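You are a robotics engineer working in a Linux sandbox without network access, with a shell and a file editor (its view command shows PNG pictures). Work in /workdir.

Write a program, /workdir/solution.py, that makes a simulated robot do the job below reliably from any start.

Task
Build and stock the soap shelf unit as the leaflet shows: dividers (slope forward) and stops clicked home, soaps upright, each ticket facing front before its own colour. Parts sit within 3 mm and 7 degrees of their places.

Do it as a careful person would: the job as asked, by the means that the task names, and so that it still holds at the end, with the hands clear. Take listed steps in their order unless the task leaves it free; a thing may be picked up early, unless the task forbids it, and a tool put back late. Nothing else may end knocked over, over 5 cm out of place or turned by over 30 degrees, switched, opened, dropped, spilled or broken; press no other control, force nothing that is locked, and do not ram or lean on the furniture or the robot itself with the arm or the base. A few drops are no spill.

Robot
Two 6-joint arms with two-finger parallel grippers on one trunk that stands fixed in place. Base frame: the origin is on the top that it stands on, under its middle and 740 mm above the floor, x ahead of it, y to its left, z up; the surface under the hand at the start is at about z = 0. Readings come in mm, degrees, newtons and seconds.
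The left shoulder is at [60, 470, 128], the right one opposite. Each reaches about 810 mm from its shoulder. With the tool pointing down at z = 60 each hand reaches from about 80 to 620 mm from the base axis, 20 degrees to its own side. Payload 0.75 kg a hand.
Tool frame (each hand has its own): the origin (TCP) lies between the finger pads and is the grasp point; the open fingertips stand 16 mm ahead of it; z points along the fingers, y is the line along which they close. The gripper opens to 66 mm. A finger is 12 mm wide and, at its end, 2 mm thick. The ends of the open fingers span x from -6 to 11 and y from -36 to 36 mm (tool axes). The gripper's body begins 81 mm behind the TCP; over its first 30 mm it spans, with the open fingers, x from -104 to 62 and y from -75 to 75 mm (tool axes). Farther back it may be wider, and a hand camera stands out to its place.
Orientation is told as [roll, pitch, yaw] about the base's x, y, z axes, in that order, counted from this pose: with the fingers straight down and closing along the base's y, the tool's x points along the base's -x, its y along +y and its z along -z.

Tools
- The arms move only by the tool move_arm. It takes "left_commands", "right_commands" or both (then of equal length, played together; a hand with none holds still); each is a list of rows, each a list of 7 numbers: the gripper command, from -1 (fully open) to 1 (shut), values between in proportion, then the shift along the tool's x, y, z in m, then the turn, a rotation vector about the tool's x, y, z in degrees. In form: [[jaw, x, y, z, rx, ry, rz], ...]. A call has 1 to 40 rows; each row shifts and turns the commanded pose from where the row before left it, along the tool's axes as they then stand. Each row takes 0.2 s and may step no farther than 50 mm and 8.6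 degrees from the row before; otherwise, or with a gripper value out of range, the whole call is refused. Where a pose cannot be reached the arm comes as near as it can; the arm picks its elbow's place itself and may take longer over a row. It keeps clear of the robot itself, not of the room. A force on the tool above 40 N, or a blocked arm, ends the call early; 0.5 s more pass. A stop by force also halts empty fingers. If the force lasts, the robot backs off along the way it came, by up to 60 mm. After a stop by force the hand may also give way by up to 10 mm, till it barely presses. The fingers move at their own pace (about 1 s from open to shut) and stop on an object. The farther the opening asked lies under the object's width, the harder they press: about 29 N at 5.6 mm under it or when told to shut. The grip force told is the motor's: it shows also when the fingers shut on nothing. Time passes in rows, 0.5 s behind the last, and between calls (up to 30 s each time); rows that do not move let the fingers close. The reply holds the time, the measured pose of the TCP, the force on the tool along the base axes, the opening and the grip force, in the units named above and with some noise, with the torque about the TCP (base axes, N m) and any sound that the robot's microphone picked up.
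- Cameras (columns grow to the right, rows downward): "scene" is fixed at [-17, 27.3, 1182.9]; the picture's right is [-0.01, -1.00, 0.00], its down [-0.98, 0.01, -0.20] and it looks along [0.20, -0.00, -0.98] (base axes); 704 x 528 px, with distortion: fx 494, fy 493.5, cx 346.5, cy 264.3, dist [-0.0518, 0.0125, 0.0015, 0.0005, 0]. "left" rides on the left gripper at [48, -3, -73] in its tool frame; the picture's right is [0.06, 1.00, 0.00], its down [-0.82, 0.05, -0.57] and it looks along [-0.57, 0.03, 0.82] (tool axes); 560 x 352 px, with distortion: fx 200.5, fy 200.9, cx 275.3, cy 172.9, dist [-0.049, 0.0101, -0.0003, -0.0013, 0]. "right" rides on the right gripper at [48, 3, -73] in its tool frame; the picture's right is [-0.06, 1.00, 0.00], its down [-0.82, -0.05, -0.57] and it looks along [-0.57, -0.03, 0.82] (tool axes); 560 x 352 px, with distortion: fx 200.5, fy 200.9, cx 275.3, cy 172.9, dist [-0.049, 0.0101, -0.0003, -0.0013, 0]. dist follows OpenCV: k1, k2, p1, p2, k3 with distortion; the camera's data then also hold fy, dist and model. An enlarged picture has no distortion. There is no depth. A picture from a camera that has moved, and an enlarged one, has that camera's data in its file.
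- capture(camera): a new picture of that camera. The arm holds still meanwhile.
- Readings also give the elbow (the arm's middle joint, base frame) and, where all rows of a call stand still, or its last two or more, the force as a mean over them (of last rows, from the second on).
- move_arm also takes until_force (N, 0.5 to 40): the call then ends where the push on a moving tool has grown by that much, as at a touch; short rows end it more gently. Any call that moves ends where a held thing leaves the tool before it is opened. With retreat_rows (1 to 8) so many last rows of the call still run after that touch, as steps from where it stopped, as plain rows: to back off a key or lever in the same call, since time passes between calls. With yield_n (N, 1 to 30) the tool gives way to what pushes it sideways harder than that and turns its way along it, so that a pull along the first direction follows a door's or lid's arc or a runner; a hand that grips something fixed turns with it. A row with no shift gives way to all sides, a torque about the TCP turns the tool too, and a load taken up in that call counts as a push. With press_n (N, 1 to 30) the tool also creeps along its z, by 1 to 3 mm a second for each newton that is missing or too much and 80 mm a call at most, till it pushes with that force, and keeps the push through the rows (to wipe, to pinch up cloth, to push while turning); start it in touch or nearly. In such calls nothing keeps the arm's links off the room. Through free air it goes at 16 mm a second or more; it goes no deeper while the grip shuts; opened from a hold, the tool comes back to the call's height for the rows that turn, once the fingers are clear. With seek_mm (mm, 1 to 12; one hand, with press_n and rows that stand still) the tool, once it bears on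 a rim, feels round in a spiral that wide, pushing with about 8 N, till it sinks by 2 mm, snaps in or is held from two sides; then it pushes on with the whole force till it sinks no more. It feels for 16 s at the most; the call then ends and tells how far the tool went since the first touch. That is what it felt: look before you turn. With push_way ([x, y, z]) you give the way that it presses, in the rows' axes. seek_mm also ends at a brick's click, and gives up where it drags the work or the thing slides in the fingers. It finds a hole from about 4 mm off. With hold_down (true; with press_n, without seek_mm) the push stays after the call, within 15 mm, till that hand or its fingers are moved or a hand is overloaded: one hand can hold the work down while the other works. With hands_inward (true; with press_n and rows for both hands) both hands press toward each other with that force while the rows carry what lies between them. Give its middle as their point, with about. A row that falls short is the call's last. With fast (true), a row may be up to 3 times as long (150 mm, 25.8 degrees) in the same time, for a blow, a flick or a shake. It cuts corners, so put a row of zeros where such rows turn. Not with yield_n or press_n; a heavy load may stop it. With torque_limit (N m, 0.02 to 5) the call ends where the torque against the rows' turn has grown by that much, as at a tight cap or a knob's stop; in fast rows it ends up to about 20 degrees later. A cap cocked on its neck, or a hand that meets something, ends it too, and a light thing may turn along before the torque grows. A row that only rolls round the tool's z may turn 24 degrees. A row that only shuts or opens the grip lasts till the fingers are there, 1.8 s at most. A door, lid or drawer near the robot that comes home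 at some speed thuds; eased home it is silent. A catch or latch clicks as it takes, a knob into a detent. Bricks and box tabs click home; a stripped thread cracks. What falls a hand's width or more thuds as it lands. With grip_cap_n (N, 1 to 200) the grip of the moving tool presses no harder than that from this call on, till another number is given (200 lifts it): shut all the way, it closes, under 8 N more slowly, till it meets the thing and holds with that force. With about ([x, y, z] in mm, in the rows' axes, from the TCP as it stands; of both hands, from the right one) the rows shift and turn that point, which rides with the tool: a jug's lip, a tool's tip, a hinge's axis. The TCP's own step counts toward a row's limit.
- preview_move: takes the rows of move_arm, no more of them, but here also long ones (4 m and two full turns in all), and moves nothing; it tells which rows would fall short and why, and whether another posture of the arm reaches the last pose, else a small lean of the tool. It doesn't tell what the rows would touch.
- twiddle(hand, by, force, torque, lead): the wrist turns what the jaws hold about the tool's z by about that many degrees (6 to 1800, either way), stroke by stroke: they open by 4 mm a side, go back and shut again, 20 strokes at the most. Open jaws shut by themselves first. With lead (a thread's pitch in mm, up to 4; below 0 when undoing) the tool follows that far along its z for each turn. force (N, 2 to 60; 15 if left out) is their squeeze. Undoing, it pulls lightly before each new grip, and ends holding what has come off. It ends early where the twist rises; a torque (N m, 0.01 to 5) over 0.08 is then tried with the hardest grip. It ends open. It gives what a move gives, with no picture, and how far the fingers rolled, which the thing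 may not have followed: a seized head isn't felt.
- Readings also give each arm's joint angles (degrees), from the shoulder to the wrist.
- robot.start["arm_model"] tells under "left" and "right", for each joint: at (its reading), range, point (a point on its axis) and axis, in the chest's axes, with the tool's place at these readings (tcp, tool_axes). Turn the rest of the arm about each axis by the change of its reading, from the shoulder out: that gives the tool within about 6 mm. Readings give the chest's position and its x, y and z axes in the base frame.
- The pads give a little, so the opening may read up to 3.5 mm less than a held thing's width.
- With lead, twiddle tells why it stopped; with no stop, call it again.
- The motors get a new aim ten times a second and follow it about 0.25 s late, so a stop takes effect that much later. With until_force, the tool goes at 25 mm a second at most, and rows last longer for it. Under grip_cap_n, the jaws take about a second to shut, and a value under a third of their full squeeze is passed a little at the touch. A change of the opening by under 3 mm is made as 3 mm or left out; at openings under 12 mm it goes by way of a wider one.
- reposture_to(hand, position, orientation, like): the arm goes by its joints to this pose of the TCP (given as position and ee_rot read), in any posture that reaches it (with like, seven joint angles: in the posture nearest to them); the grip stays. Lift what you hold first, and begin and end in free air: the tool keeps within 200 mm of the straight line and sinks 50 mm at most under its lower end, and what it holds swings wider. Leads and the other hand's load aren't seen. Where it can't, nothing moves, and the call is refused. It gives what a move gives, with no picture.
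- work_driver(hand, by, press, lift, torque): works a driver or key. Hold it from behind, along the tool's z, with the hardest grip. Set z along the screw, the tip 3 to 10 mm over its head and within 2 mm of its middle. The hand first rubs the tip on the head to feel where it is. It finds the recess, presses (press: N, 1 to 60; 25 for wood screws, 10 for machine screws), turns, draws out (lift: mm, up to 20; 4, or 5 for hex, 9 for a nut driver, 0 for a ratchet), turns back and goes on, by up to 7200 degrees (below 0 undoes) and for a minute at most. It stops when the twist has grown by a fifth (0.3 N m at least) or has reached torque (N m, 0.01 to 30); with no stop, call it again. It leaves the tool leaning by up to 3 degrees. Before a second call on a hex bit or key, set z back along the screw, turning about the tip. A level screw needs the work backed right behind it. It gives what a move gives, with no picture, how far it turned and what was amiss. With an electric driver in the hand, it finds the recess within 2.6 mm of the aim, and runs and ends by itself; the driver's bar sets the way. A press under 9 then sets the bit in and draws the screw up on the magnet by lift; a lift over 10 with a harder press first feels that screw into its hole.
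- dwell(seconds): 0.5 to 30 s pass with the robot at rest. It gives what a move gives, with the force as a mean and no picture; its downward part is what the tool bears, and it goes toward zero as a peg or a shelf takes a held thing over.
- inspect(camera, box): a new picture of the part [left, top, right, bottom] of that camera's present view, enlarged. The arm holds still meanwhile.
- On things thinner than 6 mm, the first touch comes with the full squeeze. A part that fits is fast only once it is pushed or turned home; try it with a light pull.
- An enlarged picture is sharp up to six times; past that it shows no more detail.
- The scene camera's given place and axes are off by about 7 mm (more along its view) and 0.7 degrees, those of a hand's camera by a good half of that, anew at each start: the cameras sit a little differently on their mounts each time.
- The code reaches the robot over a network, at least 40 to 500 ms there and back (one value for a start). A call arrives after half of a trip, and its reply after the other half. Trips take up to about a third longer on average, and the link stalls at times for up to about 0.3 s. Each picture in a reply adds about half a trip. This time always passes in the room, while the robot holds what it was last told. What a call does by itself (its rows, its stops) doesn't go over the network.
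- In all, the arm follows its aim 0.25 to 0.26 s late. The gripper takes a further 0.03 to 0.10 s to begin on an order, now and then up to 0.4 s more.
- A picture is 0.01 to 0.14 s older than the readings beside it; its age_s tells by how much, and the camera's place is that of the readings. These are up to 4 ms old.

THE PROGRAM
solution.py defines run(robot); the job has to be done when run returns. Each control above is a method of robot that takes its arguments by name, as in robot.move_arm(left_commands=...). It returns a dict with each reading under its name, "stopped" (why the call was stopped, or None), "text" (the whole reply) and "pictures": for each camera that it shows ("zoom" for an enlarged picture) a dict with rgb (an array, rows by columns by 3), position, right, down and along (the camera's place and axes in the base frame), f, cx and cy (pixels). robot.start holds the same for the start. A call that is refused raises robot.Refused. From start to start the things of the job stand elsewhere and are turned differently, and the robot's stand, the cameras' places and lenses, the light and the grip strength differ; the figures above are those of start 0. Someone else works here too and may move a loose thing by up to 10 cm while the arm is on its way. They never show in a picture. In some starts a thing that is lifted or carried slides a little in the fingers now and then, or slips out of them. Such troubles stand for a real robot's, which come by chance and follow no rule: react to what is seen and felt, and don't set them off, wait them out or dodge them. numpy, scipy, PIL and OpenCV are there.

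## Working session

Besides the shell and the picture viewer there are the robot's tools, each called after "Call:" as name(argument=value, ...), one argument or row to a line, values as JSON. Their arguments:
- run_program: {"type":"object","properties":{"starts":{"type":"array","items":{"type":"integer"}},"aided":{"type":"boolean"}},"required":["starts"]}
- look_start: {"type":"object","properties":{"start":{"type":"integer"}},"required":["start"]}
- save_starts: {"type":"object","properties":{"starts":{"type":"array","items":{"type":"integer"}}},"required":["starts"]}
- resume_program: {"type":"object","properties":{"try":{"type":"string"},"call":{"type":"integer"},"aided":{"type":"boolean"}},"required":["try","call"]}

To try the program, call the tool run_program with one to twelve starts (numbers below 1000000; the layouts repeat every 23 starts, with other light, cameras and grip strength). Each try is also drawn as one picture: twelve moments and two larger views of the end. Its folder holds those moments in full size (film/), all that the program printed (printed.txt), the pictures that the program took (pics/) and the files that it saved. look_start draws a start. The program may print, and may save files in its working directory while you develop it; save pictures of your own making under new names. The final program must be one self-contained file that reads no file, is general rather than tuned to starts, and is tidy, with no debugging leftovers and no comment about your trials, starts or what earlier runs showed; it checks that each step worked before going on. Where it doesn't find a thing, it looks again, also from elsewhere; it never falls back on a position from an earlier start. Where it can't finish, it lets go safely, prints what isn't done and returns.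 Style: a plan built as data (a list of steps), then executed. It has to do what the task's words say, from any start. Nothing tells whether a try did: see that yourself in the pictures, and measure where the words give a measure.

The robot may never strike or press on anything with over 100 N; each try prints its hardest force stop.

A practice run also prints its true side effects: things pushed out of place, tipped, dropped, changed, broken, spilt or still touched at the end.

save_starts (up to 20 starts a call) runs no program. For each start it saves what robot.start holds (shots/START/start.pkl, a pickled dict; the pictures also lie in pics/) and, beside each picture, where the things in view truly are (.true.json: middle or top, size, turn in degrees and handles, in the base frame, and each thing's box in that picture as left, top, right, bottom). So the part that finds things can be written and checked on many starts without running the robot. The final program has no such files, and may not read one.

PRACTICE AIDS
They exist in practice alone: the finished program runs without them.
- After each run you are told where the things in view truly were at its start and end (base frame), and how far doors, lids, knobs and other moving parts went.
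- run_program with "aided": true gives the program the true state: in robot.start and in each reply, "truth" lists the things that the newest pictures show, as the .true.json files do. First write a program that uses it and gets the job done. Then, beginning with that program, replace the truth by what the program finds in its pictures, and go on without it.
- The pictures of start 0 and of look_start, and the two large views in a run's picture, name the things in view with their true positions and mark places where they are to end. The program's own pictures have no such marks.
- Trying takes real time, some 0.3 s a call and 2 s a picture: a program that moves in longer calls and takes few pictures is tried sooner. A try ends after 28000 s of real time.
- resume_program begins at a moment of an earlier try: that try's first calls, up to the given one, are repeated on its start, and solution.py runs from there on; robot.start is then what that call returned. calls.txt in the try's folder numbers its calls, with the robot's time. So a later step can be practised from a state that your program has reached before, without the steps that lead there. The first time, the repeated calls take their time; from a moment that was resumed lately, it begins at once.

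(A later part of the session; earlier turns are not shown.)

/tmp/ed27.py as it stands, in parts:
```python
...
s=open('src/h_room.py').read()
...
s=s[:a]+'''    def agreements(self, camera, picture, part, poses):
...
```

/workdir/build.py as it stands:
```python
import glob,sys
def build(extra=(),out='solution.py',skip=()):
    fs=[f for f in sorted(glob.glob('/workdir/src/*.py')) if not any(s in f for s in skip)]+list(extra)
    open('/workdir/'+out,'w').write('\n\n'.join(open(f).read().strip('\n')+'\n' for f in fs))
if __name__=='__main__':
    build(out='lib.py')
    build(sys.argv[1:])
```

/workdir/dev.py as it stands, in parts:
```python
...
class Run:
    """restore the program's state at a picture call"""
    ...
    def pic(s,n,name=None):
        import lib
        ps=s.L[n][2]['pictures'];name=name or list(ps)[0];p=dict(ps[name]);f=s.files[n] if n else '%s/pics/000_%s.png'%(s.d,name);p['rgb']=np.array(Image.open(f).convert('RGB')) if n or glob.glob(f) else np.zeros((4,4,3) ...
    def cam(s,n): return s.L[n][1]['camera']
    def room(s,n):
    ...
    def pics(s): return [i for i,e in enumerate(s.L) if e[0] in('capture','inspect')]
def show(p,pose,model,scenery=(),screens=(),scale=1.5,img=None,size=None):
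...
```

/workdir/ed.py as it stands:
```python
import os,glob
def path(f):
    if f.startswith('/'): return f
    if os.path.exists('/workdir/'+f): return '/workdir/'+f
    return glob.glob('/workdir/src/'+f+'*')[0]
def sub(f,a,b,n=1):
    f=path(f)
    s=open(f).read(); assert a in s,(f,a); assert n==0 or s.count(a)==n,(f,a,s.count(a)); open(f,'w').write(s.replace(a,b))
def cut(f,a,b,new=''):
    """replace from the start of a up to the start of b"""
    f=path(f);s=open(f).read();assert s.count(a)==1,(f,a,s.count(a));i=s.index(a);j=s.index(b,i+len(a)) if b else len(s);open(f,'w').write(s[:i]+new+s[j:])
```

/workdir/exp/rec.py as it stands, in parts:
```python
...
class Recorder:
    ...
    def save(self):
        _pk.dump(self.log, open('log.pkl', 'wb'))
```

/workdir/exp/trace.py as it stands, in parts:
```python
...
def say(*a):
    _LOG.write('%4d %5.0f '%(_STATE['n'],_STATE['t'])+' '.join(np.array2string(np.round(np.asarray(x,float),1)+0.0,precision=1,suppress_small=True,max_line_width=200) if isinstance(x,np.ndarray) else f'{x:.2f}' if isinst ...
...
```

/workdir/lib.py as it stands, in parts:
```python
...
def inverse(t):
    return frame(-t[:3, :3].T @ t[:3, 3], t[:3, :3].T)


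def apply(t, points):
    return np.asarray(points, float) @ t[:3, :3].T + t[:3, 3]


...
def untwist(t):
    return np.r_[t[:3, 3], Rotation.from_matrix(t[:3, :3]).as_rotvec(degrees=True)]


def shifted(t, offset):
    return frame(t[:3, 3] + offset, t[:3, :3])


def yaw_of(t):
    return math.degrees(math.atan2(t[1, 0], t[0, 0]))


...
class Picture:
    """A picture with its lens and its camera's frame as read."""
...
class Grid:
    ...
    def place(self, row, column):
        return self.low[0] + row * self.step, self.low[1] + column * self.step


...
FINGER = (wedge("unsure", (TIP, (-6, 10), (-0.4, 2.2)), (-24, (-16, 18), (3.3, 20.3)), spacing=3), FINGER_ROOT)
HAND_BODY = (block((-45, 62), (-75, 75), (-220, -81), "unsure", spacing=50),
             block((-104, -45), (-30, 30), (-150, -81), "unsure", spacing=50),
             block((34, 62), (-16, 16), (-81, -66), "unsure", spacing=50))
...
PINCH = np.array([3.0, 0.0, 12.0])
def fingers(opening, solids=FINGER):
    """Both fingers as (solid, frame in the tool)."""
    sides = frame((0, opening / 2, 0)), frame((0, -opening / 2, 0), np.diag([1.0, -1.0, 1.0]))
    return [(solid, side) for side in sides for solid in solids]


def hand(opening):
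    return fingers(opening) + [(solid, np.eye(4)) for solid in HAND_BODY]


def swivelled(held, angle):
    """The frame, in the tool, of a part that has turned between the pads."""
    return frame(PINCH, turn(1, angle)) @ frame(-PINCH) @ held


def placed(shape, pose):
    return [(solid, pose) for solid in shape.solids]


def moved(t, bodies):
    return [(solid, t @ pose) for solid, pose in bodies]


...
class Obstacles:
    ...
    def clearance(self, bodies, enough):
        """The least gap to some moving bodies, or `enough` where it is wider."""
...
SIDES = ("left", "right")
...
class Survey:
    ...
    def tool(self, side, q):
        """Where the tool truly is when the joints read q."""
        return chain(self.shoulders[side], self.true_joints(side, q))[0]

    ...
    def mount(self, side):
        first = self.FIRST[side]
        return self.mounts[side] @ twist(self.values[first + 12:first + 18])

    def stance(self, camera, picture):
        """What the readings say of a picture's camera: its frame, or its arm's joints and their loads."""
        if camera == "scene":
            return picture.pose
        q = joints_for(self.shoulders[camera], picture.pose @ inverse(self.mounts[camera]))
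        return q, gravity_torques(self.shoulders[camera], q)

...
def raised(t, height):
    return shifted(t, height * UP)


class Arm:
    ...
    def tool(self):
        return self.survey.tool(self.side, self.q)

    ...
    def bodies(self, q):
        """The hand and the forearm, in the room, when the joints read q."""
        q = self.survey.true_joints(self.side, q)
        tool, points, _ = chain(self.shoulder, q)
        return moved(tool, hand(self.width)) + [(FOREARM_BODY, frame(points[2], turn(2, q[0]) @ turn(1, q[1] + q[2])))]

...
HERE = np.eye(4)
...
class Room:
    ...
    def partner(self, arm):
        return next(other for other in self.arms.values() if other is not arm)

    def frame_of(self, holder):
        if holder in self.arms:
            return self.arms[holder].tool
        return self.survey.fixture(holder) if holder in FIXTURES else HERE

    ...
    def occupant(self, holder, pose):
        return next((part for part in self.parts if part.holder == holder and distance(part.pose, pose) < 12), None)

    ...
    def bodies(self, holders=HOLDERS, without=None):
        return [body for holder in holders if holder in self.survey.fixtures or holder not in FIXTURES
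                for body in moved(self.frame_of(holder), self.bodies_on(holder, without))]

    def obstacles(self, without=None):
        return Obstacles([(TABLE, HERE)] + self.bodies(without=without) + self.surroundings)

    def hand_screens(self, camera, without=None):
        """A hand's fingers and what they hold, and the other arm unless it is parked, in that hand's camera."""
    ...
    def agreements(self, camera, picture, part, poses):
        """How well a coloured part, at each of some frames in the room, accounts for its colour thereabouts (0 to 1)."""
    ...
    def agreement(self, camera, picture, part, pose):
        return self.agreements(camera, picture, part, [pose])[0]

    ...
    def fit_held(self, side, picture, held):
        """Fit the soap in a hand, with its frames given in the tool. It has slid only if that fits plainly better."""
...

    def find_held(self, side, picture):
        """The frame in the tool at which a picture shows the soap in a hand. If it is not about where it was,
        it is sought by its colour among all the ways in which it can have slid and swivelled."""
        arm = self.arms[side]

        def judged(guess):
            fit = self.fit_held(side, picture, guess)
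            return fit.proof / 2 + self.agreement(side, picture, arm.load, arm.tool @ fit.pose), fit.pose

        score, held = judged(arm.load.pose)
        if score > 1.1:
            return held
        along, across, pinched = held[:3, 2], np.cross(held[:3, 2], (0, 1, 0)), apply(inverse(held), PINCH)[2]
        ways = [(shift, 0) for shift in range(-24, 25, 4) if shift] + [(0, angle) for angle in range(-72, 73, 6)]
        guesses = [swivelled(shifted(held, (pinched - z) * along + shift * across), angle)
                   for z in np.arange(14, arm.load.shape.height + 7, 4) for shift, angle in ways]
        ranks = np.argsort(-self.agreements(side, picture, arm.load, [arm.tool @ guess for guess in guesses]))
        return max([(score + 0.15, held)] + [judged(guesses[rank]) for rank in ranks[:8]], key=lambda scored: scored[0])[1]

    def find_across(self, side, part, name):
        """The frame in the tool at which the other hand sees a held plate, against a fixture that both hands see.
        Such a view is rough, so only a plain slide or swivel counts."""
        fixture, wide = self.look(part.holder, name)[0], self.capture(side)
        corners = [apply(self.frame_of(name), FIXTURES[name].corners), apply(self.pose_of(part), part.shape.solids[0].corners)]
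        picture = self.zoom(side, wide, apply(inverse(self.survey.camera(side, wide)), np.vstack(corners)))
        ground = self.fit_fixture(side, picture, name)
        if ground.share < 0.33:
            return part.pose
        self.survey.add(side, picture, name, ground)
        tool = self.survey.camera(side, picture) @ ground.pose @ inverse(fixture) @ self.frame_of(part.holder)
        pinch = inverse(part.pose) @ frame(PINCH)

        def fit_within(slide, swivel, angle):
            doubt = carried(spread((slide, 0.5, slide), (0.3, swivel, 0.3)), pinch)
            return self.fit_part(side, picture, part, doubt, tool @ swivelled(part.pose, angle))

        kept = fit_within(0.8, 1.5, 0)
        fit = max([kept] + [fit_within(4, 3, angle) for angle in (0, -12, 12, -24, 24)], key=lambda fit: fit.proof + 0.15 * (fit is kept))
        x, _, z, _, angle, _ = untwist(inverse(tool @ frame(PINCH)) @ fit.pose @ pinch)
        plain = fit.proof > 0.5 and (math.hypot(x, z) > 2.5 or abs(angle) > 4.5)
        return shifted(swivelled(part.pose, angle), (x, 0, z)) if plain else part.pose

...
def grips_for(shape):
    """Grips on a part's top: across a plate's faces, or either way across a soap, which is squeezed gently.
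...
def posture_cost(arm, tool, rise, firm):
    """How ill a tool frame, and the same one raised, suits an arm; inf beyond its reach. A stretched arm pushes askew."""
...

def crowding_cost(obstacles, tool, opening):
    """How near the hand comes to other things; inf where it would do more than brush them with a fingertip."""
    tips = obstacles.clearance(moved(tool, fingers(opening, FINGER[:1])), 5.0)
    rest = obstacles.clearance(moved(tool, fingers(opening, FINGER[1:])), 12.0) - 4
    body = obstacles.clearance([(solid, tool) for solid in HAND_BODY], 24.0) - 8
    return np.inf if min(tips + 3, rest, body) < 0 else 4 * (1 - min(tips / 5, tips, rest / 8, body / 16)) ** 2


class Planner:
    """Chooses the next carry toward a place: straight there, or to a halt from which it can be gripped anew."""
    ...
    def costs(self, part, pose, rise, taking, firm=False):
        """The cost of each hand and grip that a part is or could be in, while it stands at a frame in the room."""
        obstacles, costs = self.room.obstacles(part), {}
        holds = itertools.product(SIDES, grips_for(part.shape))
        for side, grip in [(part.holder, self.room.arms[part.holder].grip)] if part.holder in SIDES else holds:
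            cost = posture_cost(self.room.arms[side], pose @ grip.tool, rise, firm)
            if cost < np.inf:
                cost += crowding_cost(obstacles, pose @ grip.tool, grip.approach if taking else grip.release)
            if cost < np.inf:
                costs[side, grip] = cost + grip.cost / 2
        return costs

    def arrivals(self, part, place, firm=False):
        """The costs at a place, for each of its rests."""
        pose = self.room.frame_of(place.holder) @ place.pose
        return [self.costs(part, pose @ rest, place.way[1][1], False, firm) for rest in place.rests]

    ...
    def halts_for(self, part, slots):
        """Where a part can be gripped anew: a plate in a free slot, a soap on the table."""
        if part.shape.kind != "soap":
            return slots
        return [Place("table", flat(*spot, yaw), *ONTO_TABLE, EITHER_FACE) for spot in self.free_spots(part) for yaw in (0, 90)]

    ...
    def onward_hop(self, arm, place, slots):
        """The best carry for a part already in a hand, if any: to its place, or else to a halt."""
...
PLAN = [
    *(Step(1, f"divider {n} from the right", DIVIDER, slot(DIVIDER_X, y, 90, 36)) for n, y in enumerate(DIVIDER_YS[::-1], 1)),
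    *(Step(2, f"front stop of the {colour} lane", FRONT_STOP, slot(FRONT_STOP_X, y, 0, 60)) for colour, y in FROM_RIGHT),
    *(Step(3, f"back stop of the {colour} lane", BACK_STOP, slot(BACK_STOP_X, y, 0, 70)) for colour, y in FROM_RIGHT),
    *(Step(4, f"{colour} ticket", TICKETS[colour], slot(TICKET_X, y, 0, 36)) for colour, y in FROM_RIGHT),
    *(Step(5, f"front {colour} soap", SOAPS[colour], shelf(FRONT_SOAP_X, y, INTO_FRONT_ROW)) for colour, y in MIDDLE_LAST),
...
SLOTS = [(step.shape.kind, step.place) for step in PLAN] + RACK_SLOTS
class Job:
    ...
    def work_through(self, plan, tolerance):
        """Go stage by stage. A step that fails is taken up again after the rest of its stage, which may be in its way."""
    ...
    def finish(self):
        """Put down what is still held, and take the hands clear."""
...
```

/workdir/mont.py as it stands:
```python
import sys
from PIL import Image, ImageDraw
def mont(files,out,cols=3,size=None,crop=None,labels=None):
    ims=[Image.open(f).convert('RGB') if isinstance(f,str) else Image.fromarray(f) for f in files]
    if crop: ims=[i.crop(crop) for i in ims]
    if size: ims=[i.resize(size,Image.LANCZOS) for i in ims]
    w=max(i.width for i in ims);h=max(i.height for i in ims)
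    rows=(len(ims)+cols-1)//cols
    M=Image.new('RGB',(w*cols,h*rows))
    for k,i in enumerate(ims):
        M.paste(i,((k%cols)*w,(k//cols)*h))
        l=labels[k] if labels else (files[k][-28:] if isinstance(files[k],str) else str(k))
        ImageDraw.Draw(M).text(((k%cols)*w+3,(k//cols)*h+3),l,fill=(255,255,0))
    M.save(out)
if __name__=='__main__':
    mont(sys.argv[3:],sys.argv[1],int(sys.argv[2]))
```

View /tmp/ends.png

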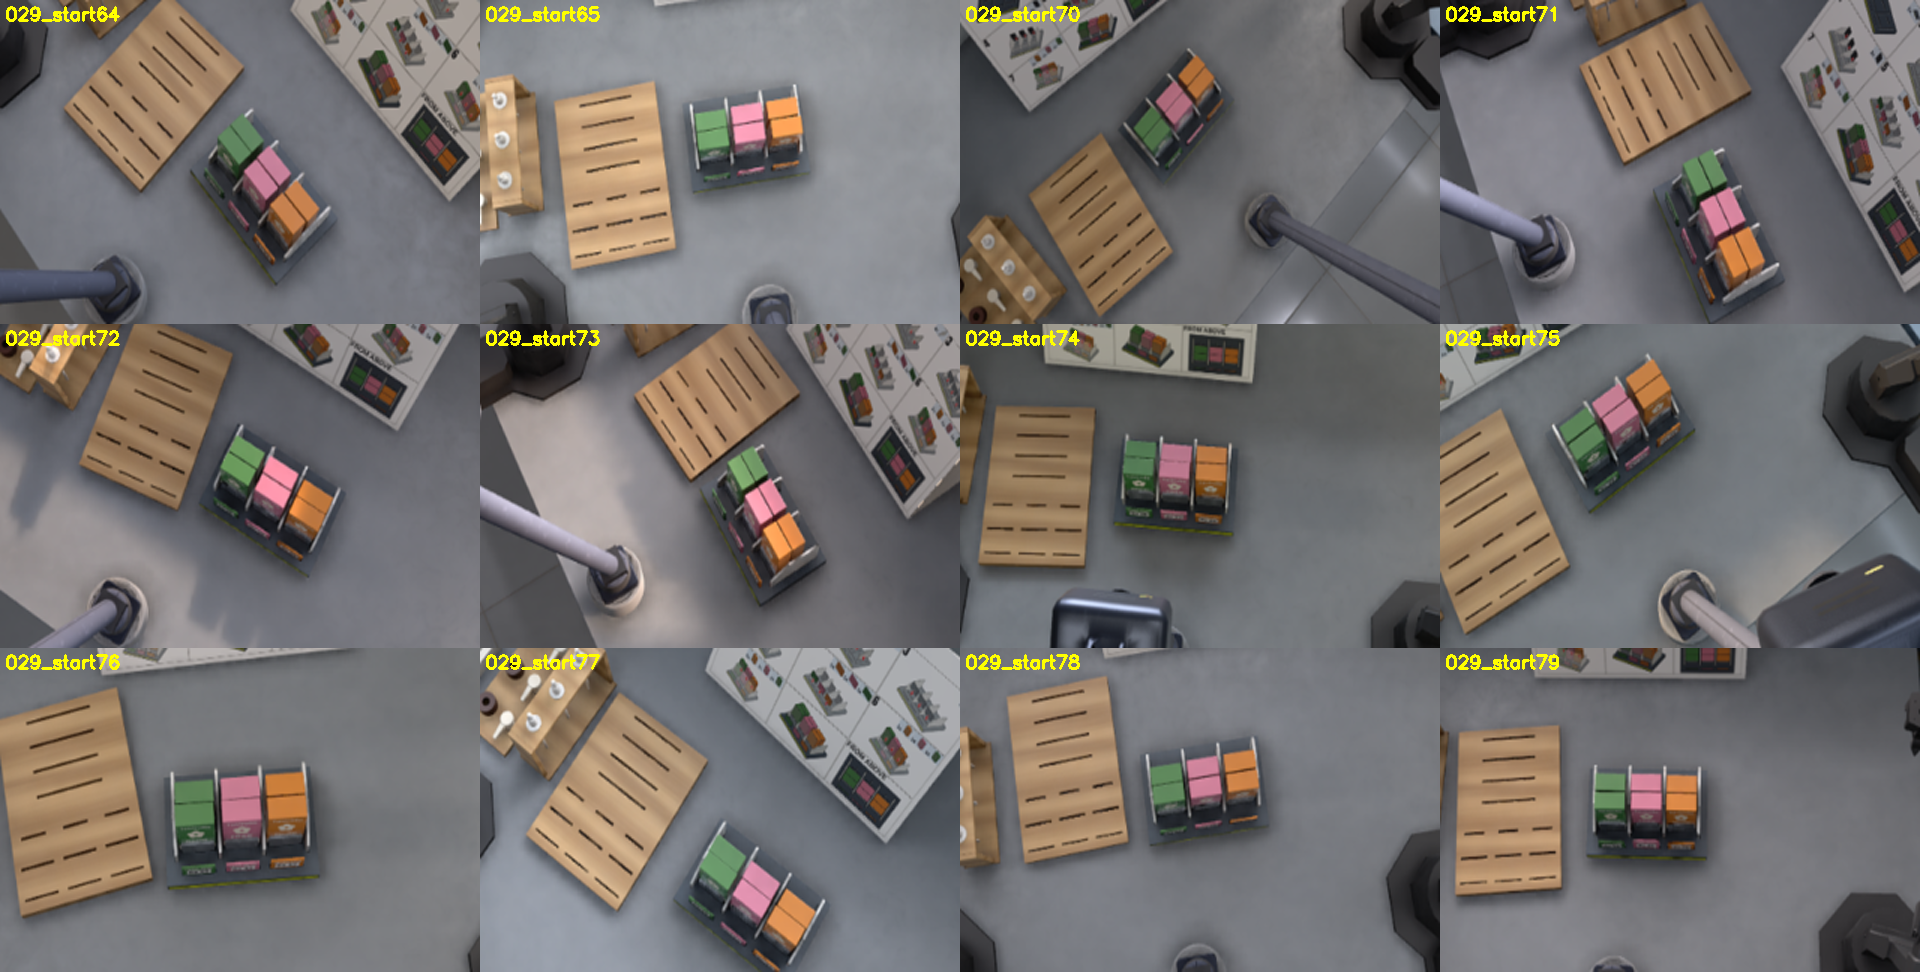

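```bash
cd /workdir; python3 - <<'EOF'
import glob,pickle,numpy as np
for d in sorted(glob.glob('/workdir/runs/02[469]_*')):
    L=pickle.load(open(d+'/log.pkl','rb'));prev=None;out=[];first={}
    ns=[n for n,e in enumerate(L) if e[3] and e[3]['fixtures']=={'base','rack'}]
    for n in ns:
        S=L[n][3];T=[(k,p[:2,3]) for k,h,p,_ in S['parts'] if h=='table' and k[0]=='S']
        if prev and len(T)==len(prev) :
            for k,p in T:
                dd=min([np.linalg.norm(p-q) for kk,q in prev if kk==k]+[999])
                if 14<dd: out.append((n,k,round(dd)))
        prev=T
    if out: print(d[-11:],out[:8])
EOF
grep -E "fit scene (base|rack)" runs/029_start77/log.txt | cut -c1-100 | awk 'NR%3==0' | head -8; cat > /tmp/b1.py <<'EOF'
import sys; sys.path.insert(0,'/workdir')
from dev import *; from lib import *
r=Run(sys.argv[1]);last=None
for n in r.pics()[30::3]:
    R=r.room(n);b=R.frame_of('base');v=np.r_[b[:2,3],yaw_of(b)]
    if last is None or np.abs(v-last).max()>0.5: print(n,v.round(1));last=v
EOF
python3 /tmp/b1.py 029_start77
```

```text
024_start52 [(278, 'Spink', 16)]
026_start57 [(662, 'Sorange', 52), (671, 'Sorange', 51), (732, 'Spink', 20), (984, 'Sgreen', 54), (997, 'Sgreen', 54), (1086, 'Spink', 71), (1097, 'Spink', 69), (1113, 'Spink', 27)]
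 657   990   fit scene base [ 0.   0.3  0.7 -0.1  0.  -0.1] 2046 0.64
66 [280.8 -46.3   0.5]
115 [281.3 -45.5   0.6]
176 [280.4 -45.    0.7]
237 [280.3 -44.5   0.8]
293 [280.1 -45.    0.8]
313 [279.9 -44.4   0.7]
334 [280.5 -44.1   0.6]
367 [280.1 -44.8   0.6]
482 [279.7 -45.6   0.6]
521 [279.1 -46.2   0.6]
589 [280.9 -46.    1.3]
598 [281.9 -46.4   1.9]
625 [281.7 -46.9   1.9]
```

```bash
cd /workdir; awk '$1>=558 && $1<=604' runs/029_start77/log.txt | cut -c1-130
```

```text
 558   837   go [ 1.  -0.8  3.4 -0.2 -0.4  0. ]
 558   837   held [-0.7  0.  -0.9  0.   0.2  0. ]
 559   842   travel [-0.7 -0.9 -0.3 -0.1 -0.2  0.2]
 560   842   fit right base [-0.5  0.   0.5 -0.1  0.5 -0.1] 687 0.75
 560   842   hold 53.7 [-0.1  0.   0.6  0.1 -0.2  0. ] 0.2s 
 561   844   go [-0.6  0.2  0.9  0.  -0.2 -0.1]
 562   844   fit right base [ 0.   0.3 -0.4  0.   0.1 -0.1] 654 0.79
 562   844   hold 53.7 [-0.2 -0.2 -0.1  0.   0.   0. ] 0.2s 
 562   844   settle 0 [-0.7  0.2 -0.1  0.1 -0.6 -0.2] -> [-0.7  0.2 -0.1  0.1 -0.6 -0.2]
 563   846   go [ 0.5 -0.1 -0.6  0.   0.   0.1]
 564   846   fit right base [-0.1  0.1  0.3  0.   0.  -0.1] 606 0.82
 564   846   hold 53.7 [ 0.1  0.  -0.1  0.  -0.1  0. ] 0.1s 
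 565   848   go [ 1.9  1.2  1.2 -0.1 -0.4 -0.2]
 566   848   fit right base [-0.2  0.   0.4 -0.1  0.   0. ] 587 0.82
 566   848   hold 53.7 [ 0.2  0.  -0.1  0.  -0.1  0. ] 0.1s 
 567   851   go [ 1.7 -0.3  1.2  0.  -0.5 -0.2]
 568   851   fit right base [-0.3  0.4  0.   0.   0.   0.1] 549 0.93
 568   851   hold 53.7 [24.9 -0.1 -0.7  0.   0.6  0.1] 3.4s 
 578   863   settle 10 [26.3 -0.3  1.2  0.   0.  -0.3] -> [ 8.2 -3.4  1.1 -0.7  1.1 -0.8]
 579   864   seat True (0, 0) 0.01
 581   867   jaw 57 56.30 0.10 [0.4 0.  0.  0.  0.2 0.1]
 582   869   go [ 0.7  0.7  0.9  0.2 -0.3 -0.1]
 583   869   fit right base [2.3 0.3 0.2 0.1 0.1 0.9] 510 0.64
 583   869   part soap [ 1.6 -2.2  0.9  0.   0.   0.5] 107 0.96 0.86 
 583   869   put [  -1.6    2.2    0.     0.     0.  -179.5]
 585   874 soaps [('g', 406, -105, 153), ('p', 399, 67, -3)]
 585   874 HOP right base [ 15.1 -61.8] -> base [ 16.7 -64. ] 54/17/-0 yaw 180 1.27
 586   880   travel [ 1.8  2.3  2.4  0.2 -0.1 -0.1]
 587   880   fit right base [ 2.2 -0.4 -0.1 -0.1  0.   1. ] 1152 0.62
 587   880   part soap [ 0.9 -0.1  0.8  0.   0.  -0.7] 99 0.99 0.94 
 588   882   go [-0.4  0.5  0.1  0.1 -0.1 -0.3]
 589   882   fit right base [ 1.3 -0.5  0.1  0.  -0.2  0.7] 971 0.61
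 589   882   part soap [-0.2 -0.1  0.4  0.   0.  -0.2] 74 0.99 0.96 
 589   882   settle 0 [-0.5 -0.1 -0.4  0.1 -0.3 -0.4] -> [-0.5 -0.1 -0.4  0.1 -0.3 -0.4]
 590   884   go [ 0.  -0.2 -0.4  0.1 -0.1  0. ]
 591   884   fit right base [ 1.2 -0.3  0.1 -0.1 -0.2  0.4] 626 0.50
 591   884   part soap [-0.3  0.  -0.1  0.   0.   0.1] 53 0.96 0.88 
 591   884   settle 0 [-0.2 -0.1 -1.   0.  -0.2  0.1] -> [-0.2 -0.1 -1.   0.  -0.2  0.1]
 594   888   jaw 0 53.70 10.30 [ 0.   0.  -0.2  0.   0.   0. ]
 595   889   go [-0.1  1.1  2.4  0.3 -0.1  0. ]
 595   889   held [-0.7  0.  -0.5  0.   0.2  0. ]
 596   889   fit right base [ 0.8 -0.4  0.2 -0.1 -0.2  0.3] 641 0.48
 596   889   hold 53.7 [ 0.1 -0.3 -0.5  0.   0.1  0.2] 0.1s 
 597   891   go [-0.1  0.3  1.7  0.2  0.1 -0.2]
 598   891   fit right base [ 0.5 -0.1  0.1 -0.1 -0.2  0.2] 587 0.66
 598   891   hold 53.7 [0.1 0.2 0.  0.1 0.  0.2] 0.1s 
 598   891   settle 0 [-0.3  0.2  1.   0.2 -0.1 -0.5] -> [-0.3  0.2  1.   0.2 -0.1 -0.5]
 599   892   go [ 1.2  0.8  0.8  0.1 -0.2 -0.2]
 600   892   fit right base [ 0.2 -0.5  0.   0.  -0.3 -0.1] 691 0.66
 600   892   hold 53.7 [-0.3  0.2  0.   0.   0.3  0.2] 0.1s 
 600   892   settle 0 [ 0.4  0.3  0.4  0.   0.  -0.6] -> [ 0.4  0.3  0.4  0.   0.  -0.6]
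 601   894   seat True (0, 0) -0.05
 602   894   jaw 59 58.70 0.10 [ 0.  -0.1 -0.1  0.   0.   0. ]
 603   896   go [ 0.   0.1  0.5  0.  -0.1  0. ]
 604   896   fit right base [ 0.1 -0.2  0.4  0.1 -0.2 -0.1] 1114 0.68
 604   896   part soap [0.8 0.1 0.4 0.  0.  0.3] 109 0.94 0.84 
 604   896   put [  -0.8   -0.1    0.     0.     0.  -179.7]
 604   896 STEP END back orange soap
 604   896 STEP back green soap
```

```bash
cd /workdir; python3 build.py >/dev/null; cat > /tmp/h4.py <<'EOF'
import sys,time; sys.path.insert(0,'/workdir')
from dev import *; from lib import *
ims=[]
for a in sys.argv[1:]:
    run,n=a.split(':');n=int(n);r=Run(run)
    R=r.room(n);c=r.cam(n);p=Picture(r.pic(n));arm=R.arms[c];arm.q=R.survey.stance(c,p)[0];part=arm.load;R.partner(arm).parked=True
    for h in (part.pose,R.find_held(c,p)):
        f=R.fit_held(c,p,h);print(a,untwist(inverse(part.pose)@f.pose).round(1),round(f.proof,2),f.seen,round(R.agreement(c,p,part,arm.tool@f.pose),2),round(R.obstacles().clearance([(part.shape.solids[0],arm.tool@f.pose)],9),1))
        ims.append(show(p,inverse(R.survey.mount(c))@f.pose,placed(part.shape,HERE),moved(inverse(arm.tool@f.pose),R.bodies()),R.hand_screens(c,part),size=640))
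Image.fromarray(np.vstack([np.hstack(ims[i:i+2]) for i in range(0,len(ims),2)])).save('/tmp/h2.png')
EOF
python3 /tmp/h4.py 029_start77:568; grep -H " hold " runs/029_*/log.txt | python3 -c "
import sys,re,numpy as np
n=s=0
for l in sys.stdin:
    v=np.array(re.search(r'\[(.*?)\]',l).group(1).split(),float);n+=1;t=float(re.search(r'([\d.]+)s',l.split(']')[1]).group(1));s+=t>1
    if np.abs(v).max()>2: print(l.strip()[5:130])
print(n,s)"
```

```text
029_start77:568 [ 0.2  0.1 -0.   0.  -0.1 -0. ] 0.99 75 0.41 -0.1
029_start77:568 [25.1 -0.3 -0.7  0.   0.4  0. ] 0.83 43 0.77 -25.0
029_start73/log.txt: 549   888   hold 26.6 [-0.2  0.4 -4.1  0.6 -0.1 -0.2] 0.2s
029_start73/log.txt: 603   978   hold 53.7 [-1.7 -0.2 -6.7  0.2  1.9  0. ] 0.2s
029_start74/log.txt: 556   970   hold 53.7 [-0.7 -0.2 -6.6 -0.1  0.8  0.3] 0.2s
029_start77/log.txt: 568   851   hold 53.7 [24.9 -0.1 -0.7  0.   0.6  0.1] 3.4s
029_start77/log.txt: 649   977   hold 53.7 [-1.8  0.  -6.4  0.1  2.   0.1] 0.2s
384 15
```

View /tmp/h2.png

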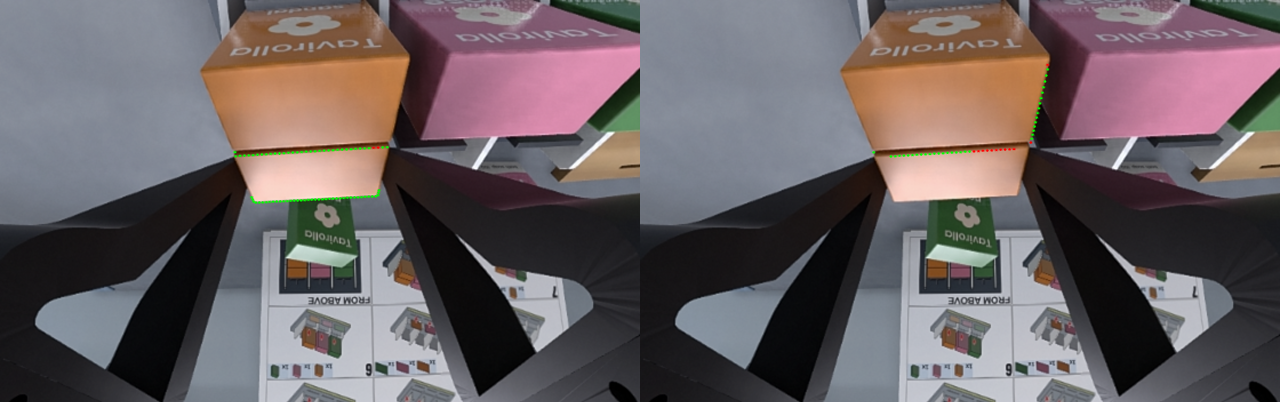

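```bash
cd /workdir; python3 - <<'EOF'
from ed import *
cut('h_room','    def find_held(self, side, picture):','    def find_across(','''    def find_held(self, side, picture):
        """The frame in the tool at which a picture shows the soap in a hand. If it is not about where it was,
        it is sought by its colour among the ways in which it has room to have slid and swivelled."""
        arm = self.arms[side]
        part, tool = arm.load, arm.tool

        def judged(guess):
            fit = self.fit_held(side, picture, guess)
            return fit.proof / 2 + self.agreement(side, picture, part, tool @ fit.pose), fit.pose

        score, held = judged(part.pose)
        if score > 1.1:
            return held
        along, across, pinched = held[:3, 2], np.cross(held[:3, 2], (0, 1, 0)), apply(inverse(held), PINCH)[2]
        ways = [(shift, 0) for shift in range(-20, 21, 4) if shift] + [(0, angle) for angle in range(-72, 73, 6)]
        guesses = [swivelled(shifted(held, (pinched - z) * along + shift * across), angle)
                   for z in np.arange(14, part.shape.height + 7, 4) for shift, angle in ways]
        ranks, obstacles = np.argsort(-self.agreements(side, picture, part, [tool @ guess for guess in guesses])), self.obstacles()
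        likeliest = (guesses[rank] for rank in ranks if obstacles.clearance(placed(part.shape, tool @ guesses[rank]), 0) > -8)
        return max([(score + 0.15, held), *map(judged, itertools.islice(likeliest, 8))], key=lambda scored: scored[0])[1]

''')
sub('i_planning','''        """The costs at a place, for each of its rests."""
        pose = self.room.frame_of(place.holder) @ place.pose
''','''        """The costs at a place, for each of its rests. Unless it needs a firm push, a part may fall the last of its way."""
        pose = raised(self.room.frame_of(place.holder) @ place.pose, 0 if firm else place.way[-1][1])
''')
EOF
python3 build.py; grep -n "def clearance" -A8 lib.py | head -12; python3 /tmp/h4.py 029_start77:568 026_start41:707 026_start57:561 026_start57:568 026_start57:570 026_start57:572 026_start57:715 026_start57:745 026_start57:1025
cat > /tmp/o1.py <<'EOF'
import sys; sys.path.insert(0,'/workdir')
from dev import *; from lib import *
r=Run('026_start62');R=r.room(270);P=Planner(R);arm=R.arms['left']
step=next(s for s in PLAN if s.shape is arm.load.shape and not R.occupant('base',s.place.pose));print(step.name)
slots=[pl for k,pl in SLOTS if k==step.shape.kind and pl is not step.place and not R.occupant(pl.holder,pl.pose)]
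for pl in [step.place]+slots:
    pose=R.frame_of(pl.holder)@pl.pose
    print(pl.holder,pl.pose[:2,3],[(round(R.obstacles().clearance(moved(raised(pose,z)@arm.grip.tool,fingers(13,FINGER[:1])),5),1),round(posture_cost(arm,raised(pose,z)@arm.grip.tool,18,False),1)) for z in (0,2.5)])
h=P.onward_hop(arm,step.place,slots);print(h and (h.place.holder,h.place.pose[:2,3],h.cost))
EOF
python3 /tmp/o1.py
```

```text
442:    def clearance(self, bodies, enough):
443-        """The least gap to some moving bodies, or `enough` where it is wider."""
444-        for solid, pose in bodies:
445-            corners = apply(pose, solid.corners)
446-            apart = np.maximum(self.low - corners.max(0), corners.min(0) - self.high).max(1)
447-            for index in np.flatnonzero(apart < enough):
448-                enough = min(enough, gap((solid, pose), self.bodies[index]))
449-        return enough
450-
029_start77:568 [ 0.2  0.1 -0.   0.  -0.1 -0. ] 0.99 75 0.41 -0.1
029_start77:568 [ 0.4  0.1 -0.   0.  -0.2  0. ] 1.0 76 0.41 -0.3
026_start41:707 [ 0. -0.  0. -0. -0.  0.] 0.0 0 0.53 9
026_start41:707 [17.9  0.  -0.3 -0.1  1.1 -0. ] 0.69 259 0.75 9
026_start57:561 [ 0.1  0.3 -0.1  0.  -0.1  0.2] 0.08 24 0.56 0.5
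026_start57:561 [ 26.    1.7 -16.7   0.  -18.1   0. ] 0.84 75 0.87 -4.0
026_start57:568 [ 0.  -0.4  0.  -0.  -0.  -0.1] 0.05 9 0.8 -2.4
026_start57:568 [ 18.5   0.4   6.3  -0.  -18.8   0.1] 1.0 76 0.94 0.3
026_start57:570 [-0.3 -0.3 -2.3  0.  -0.1 -0.1] 0.62 47 0.71 -2.0
026_start57:570 [ 30.7   0.2  35.7  -0.1 -37.3  -0.1] 0.88 48 0.9 1.9
026_start57:572 [-0.7  0.1 -5.4  0.  -2.8 -0.1] 0.56 70 0.47 -7.5
026_start57:572 [-0.7  0.2 -5.5 -0.  -2.7 -0.1] 0.58 33 0.47 -7.5
026_start57:715 [ 0.1 -1.2 -1.  -0.1 -0.1  0.1] 0.09 15 0.56 9
026_start57:715 [15.3 -0.2  1.  -0.2  2.1  0.5] 0.64 301 0.76 9
026_start57:745 [ 0.2  0.  -0.   0.  -0.1 -0.1] 0.06 32 0.44 9
026_start57:745 [-19.5   0.1 -16.4  -0.1  13.2  -0.2] 0.97 154 0.83 -2.8
026_start57:1025 [ 0. -0. -0.  0.  0.  0.] 0.05 17 0.55 -0.9
026_start57:1025 [-2.5  3.1 38.7  0.2  5.3  0. ] 0.46 56 0.85 1.9
front stop of the green lane
base [-28.  64.] [(np.float64(-3.4), np.float64(0.2)), (np.float64(-0.9), np.float64(0.2))]
rack [40. 64.] [(np.float64(-2.4), np.float64(0.0)), (np.float64(0.1), np.float64(0.0))]
rack [40.  0.] [(np.float64(-2.4), np.float64(0.0)), (np.float64(0.1), np.float64(0.0))]
rack [ 40. -64.] [(np.float64(-2.4), np.float64(0.0)), (np.float64(0.1), np.float64(0.0))]
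None
```

```bash
cd /workdir; cat >> /tmp/o1.py <<'EOF'
O=R.obstacles(arm.load)
for pl in [step.place]+slots[:1]:
    t=raised(R.frame_of(pl.holder)@pl.pose,2.5)@arm.grip.tool
    print(O.clearance(moved(t,fingers(13,FINGER[:1])),5),O.clearance(moved(t,fingers(13,FINGER[1:])),12),O.clearance([(s,t) for s in HAND_BODY],24),P.arrivals(arm.load,pl))
print(arm.grip, P.halts_for(arm.load,slots)[0].way)
import inspect;print(inspect.getsource(Planner.best_hop))
EOF
python3 /tmp/o1.py | tail -22; grep -n "def check_plate" -A14 /tmp/src_run26/j_handling.py | head -5; grep -n "def choose_hop" -A10 /tmp/src_run26/k_job.py
```

```text
front stop of the green lane
base [-28.  64.] [(np.float64(-3.4), np.float64(0.2)), (np.float64(-0.9), np.float64(0.2))]
rack [40. 64.] [(np.float64(-2.4), np.float64(0.0)), (np.float64(0.1), np.float64(0.0))]
rack [40.  0.] [(np.float64(-2.4), np.float64(0.0)), (np.float64(0.1), np.float64(0.0))]
rack [ 40. -64.] [(np.float64(-2.4), np.float64(0.0)), (np.float64(0.1), np.float64(0.0))]
None
-0.8603182830058529 -7.3627703623476535 24 [{}]
0.13968171699415066 2.350843280132203 16.151798953674316 [{}]
Grip(yaw=90, width=4, depth=14, approach=16, release=13, newtons=200, cost=0.39765625, tool=array([[-0.  ,  1.  , -0.  , -0.11],
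       [ 0.97,  0.  ,  0.26, -6.94],
       [ 0.26,  0.  , -0.97, 22.65],
       [ 0.  ,  0.  ,  0.  ,  1.  ]])) ((0, 68), (0, 17), (0, 2))
    def best_hop(self, part, place, departures, arrivals):
        return cheapest(Hop(part, *key, place, rest, departures[key] + cost + 3 * (self.mishaps[part, key[0]] + self.mishaps[key]))
                        for rest, costs in zip(place.rests, arrivals) for key, cost in costs.items() if key in departures)

151:    def check_plate(self, arm, name):
152-        """See how a plate sits in the fingers. Their own camera sees it only on edge, so the other hand looks."""
153-        other = self.room.partner(arm)
154-        if (view := self.planner.side_view(other)) is not None:
155-            arm.rest()
126:    def choose_hop(self, step):
127-        slots = [place for kind, place in SLOTS
128-                 if kind == step.shape.kind and place is not step.place and not self.room.occupant(place.holder, place.pose)]
129-        for arm in self.room.arms.values():
130-            if arm.load and arm.load.shape is step.shape and (hop := self.planner.onward_hop(arm, step.place, slots)):
131-                return hop
132-            if arm.load:
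133-                self.handler.lay_down(arm)
134-        return self.planner.next_hop(self.parts_for(step), step.place, slots)
135-
136-    def advance(self, step):
```

```bash
cd /workdir; python3 - <<'EOF'
from ed import *
sub('i_planning','''def crowding_cost(obstacles, tool, opening):
    """How near the hand comes to other things; inf where it would do more than brush them with a fingertip."""
''','''def crowding_cost(obstacles, tool, opening, leeway=0.0):
    """How near the hand comes to other things; inf where it would do more than brush them with a fingertip,
    or where the rest of it would use up more than some leeway of its margins."""
''')
sub('i_planning','min(tips + 3, rest, body) < 0 else','min(tips + 3, rest + leeway, body + leeway) < 0 else')
sub('i_planning','''        obstacles, costs = self.room.obstacles(part), {}
        holds = itertools.product(SIDES, grips_for(part.shape))
        for side, grip in [(part.holder, self.room.arms[part.holder].grip)] if part.holder in SIDES else holds:
''','''        obstacles, costs, held = self.room.obstacles(part), {}, part.holder in SIDES
        for side, grip in [(part.holder, self.room.arms[part.holder].grip)] if held else itertools.product(SIDES, grips_for(part.shape)):
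''')
sub('i_planning','grip.approach if taking else grip.release)','grip.approach if taking else grip.release, 3.0 * held)')
EOF
python3 build.py; python3 /tmp/o1.py | sed -n 6p; cat > exp/go_on2.py <<'EOF'
def body(job):
    try:
        job.work_through(PLAN[:10],job.AIMED)
    except Trouble as t: say('STOP',t)
    job.finish()
EOF
python3 mkresume.py 026_start62 270 exp/go_on2.py
```

```text
('rack', array([ 40., -64.]), np.float64(14.619959152304094))
```

Call:
resume_program(
  try="026_start62",
  call=270,
  aided=true,
)

```text
start 62: the program ran to its end; ended at 709 s after 108 calls; force stops 0; side effects: none; picture: runs/030_start62/film.png
truly, at the start (base frame, mm): green price ticket middle [198.0, 177.0, 23.0], turned -89.0 degrees; green soap carton middle [414.0, -129.0, 42.0], turned -55.0 degrees; green soap carton middle [54.0, -131.0, 42.0], turned -154.0 degrees; pink price ticket middle [199.0, 113.0, 23.0], turned -89.0 degrees; pink soap carton middle [415.0, -35.0, 42.0], turned -41.0 degrees; pink soap carton middle [179.0, -290.0, 42.0], turned -141.0 degrees; orange price ticket middle [197.0, 241.0, 23.0], turned -89.0 degrees; orange soap carton middle [270.0, -268.0, 42.0], turned 117.0 degrees; orange soap carton middle [400.0, -282.0, 42.0], turned -108.0 degrees; divider middle [328.0, 179.0, 35.0], turned -179.0 degrees; divider middle [364.0, 180.0, 35.0], turned -179.0 degrees; divider middle [400.0, 180.0, 35.0], turned -179.0 degrees; divider middle [436.0, 181.0, 35.0], turned -179.0 degrees; front stop middle [237.0, 241.0, 23.0], turned -89.0 degrees; back stop middle [284.0, 242.0, 36.0], turned -89.0 degrees; front stop middle [238.0, 177.0, 23.0], turned -89.0 degrees
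truly, at the end (base frame, mm): green price ticket middle [200.0, 177.0, 23.0], turned -89.0 degrees; green soap carton middle [414.0, -129.0, 42.0], turned -55.0 degrees; green soap carton middle [54.0, -131.0, 42.0], turned -154.0 degrees; pink price ticket middle [201.0, 113.0, 23.0], turned -89.0 degrees; pink soap carton middle [415.0, -35.0, 42.0], turned -41.0 degrees; pink soap carton middle [179.0, -290.0, 42.0], turned -141.0 degrees; orange price ticket middle [198.0, 241.0, 23.0], turned -89.0 degrees; orange soap carton middle [270.0, -268.0, 42.0], turned 117.0 degrees; orange soap carton middle [400.0, -282.0, 42.0], turned -108.0 degrees; divider middle [292.0, -146.0, 38.0], turned -90.0 degrees; divider middle [292.0, -82.0, 38.0], turned -90.0 degrees; divider middle [292.0, -18.0, 38.0], turned -90.0 degrees; divider middle [292.0, 46.0, 38.0], turned -90.0 degrees; front stop middle [255.0, 14.0, 26.0], turned -90.0 degrees; back stop middle [323.0, 14.0, 39.0], turned -90.0 degrees; front stop middle [255.0, -50.0, 26.0], turned -90.0 degrees
```

```bash
cd /workdir; grep -E "STEP|HOP|ONWARD|seat|height|TROUBLE|ACROSS|!!|held|part " runs/030_start62/log.txt | cut -c1-140 | head -30
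```

```text
   0   511 STEP front stop of the green lane
   0   511 ONWARD left -> rack [ 40. -64.]
   6   522   height 2.83 -> 2.31
   7   524   seat True (0, 0) 2.40
  10   529 HOP left rack [ 40. -64.] -> base [-28.  64.] 4/14/-0 yaw -90 3.16
  20   545   held [ 0.  -0.2 -0.8 -0.1  0.   0. ]
  27   556   height 1.57 -> 1.23
  28   559   !! None snap []
  29   560   seat True (0, 0) 0.48
  31   564 STEP END front stop of the green lane
  31   564 STEP back stop of the orange lane
  32   564 HOP right rack [ 80. -64.] -> base [ 33.2 -64. ] 4/14/16 yaw 90 2.48
  46   595   held [ 0.  -1.6 -7.2 -0.1  0.   0. ]
  55   610   height 0.40 -> 0.36
  57   614   !! None snap []
  58   615   seat True (0, 0) -0.60
  60   619 STEP END back stop of the orange lane
  60   619 STEP back stop of the pink lane
  61   619 HOP left rack [80.  0.] -> base [33.2  0. ] 4/14/16 yaw -90 1.22
  72   643   held [ 0.  -0.2  1.1 -0.1  0.   0. ]
  79   656   height 2.22 -> 1.82
  81   659   !! None snap []
  82   660   seat True (0, 0) -0.05
  84   664 STEP END back stop of the pink lane
  84   664 STEP back stop of the green lane
  85   664 HOP left rack [80. 64.] -> base [33.2 64. ] 4/14/-0 yaw -90 1.38
  96   683   held [ 0.  -0.1  1.1 -0.1  0.   0. ]
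 103   696   height 1.29 -> 1.06
 104   698   !! None snap []
 105   699   seat True (0, 0) 0.19
```

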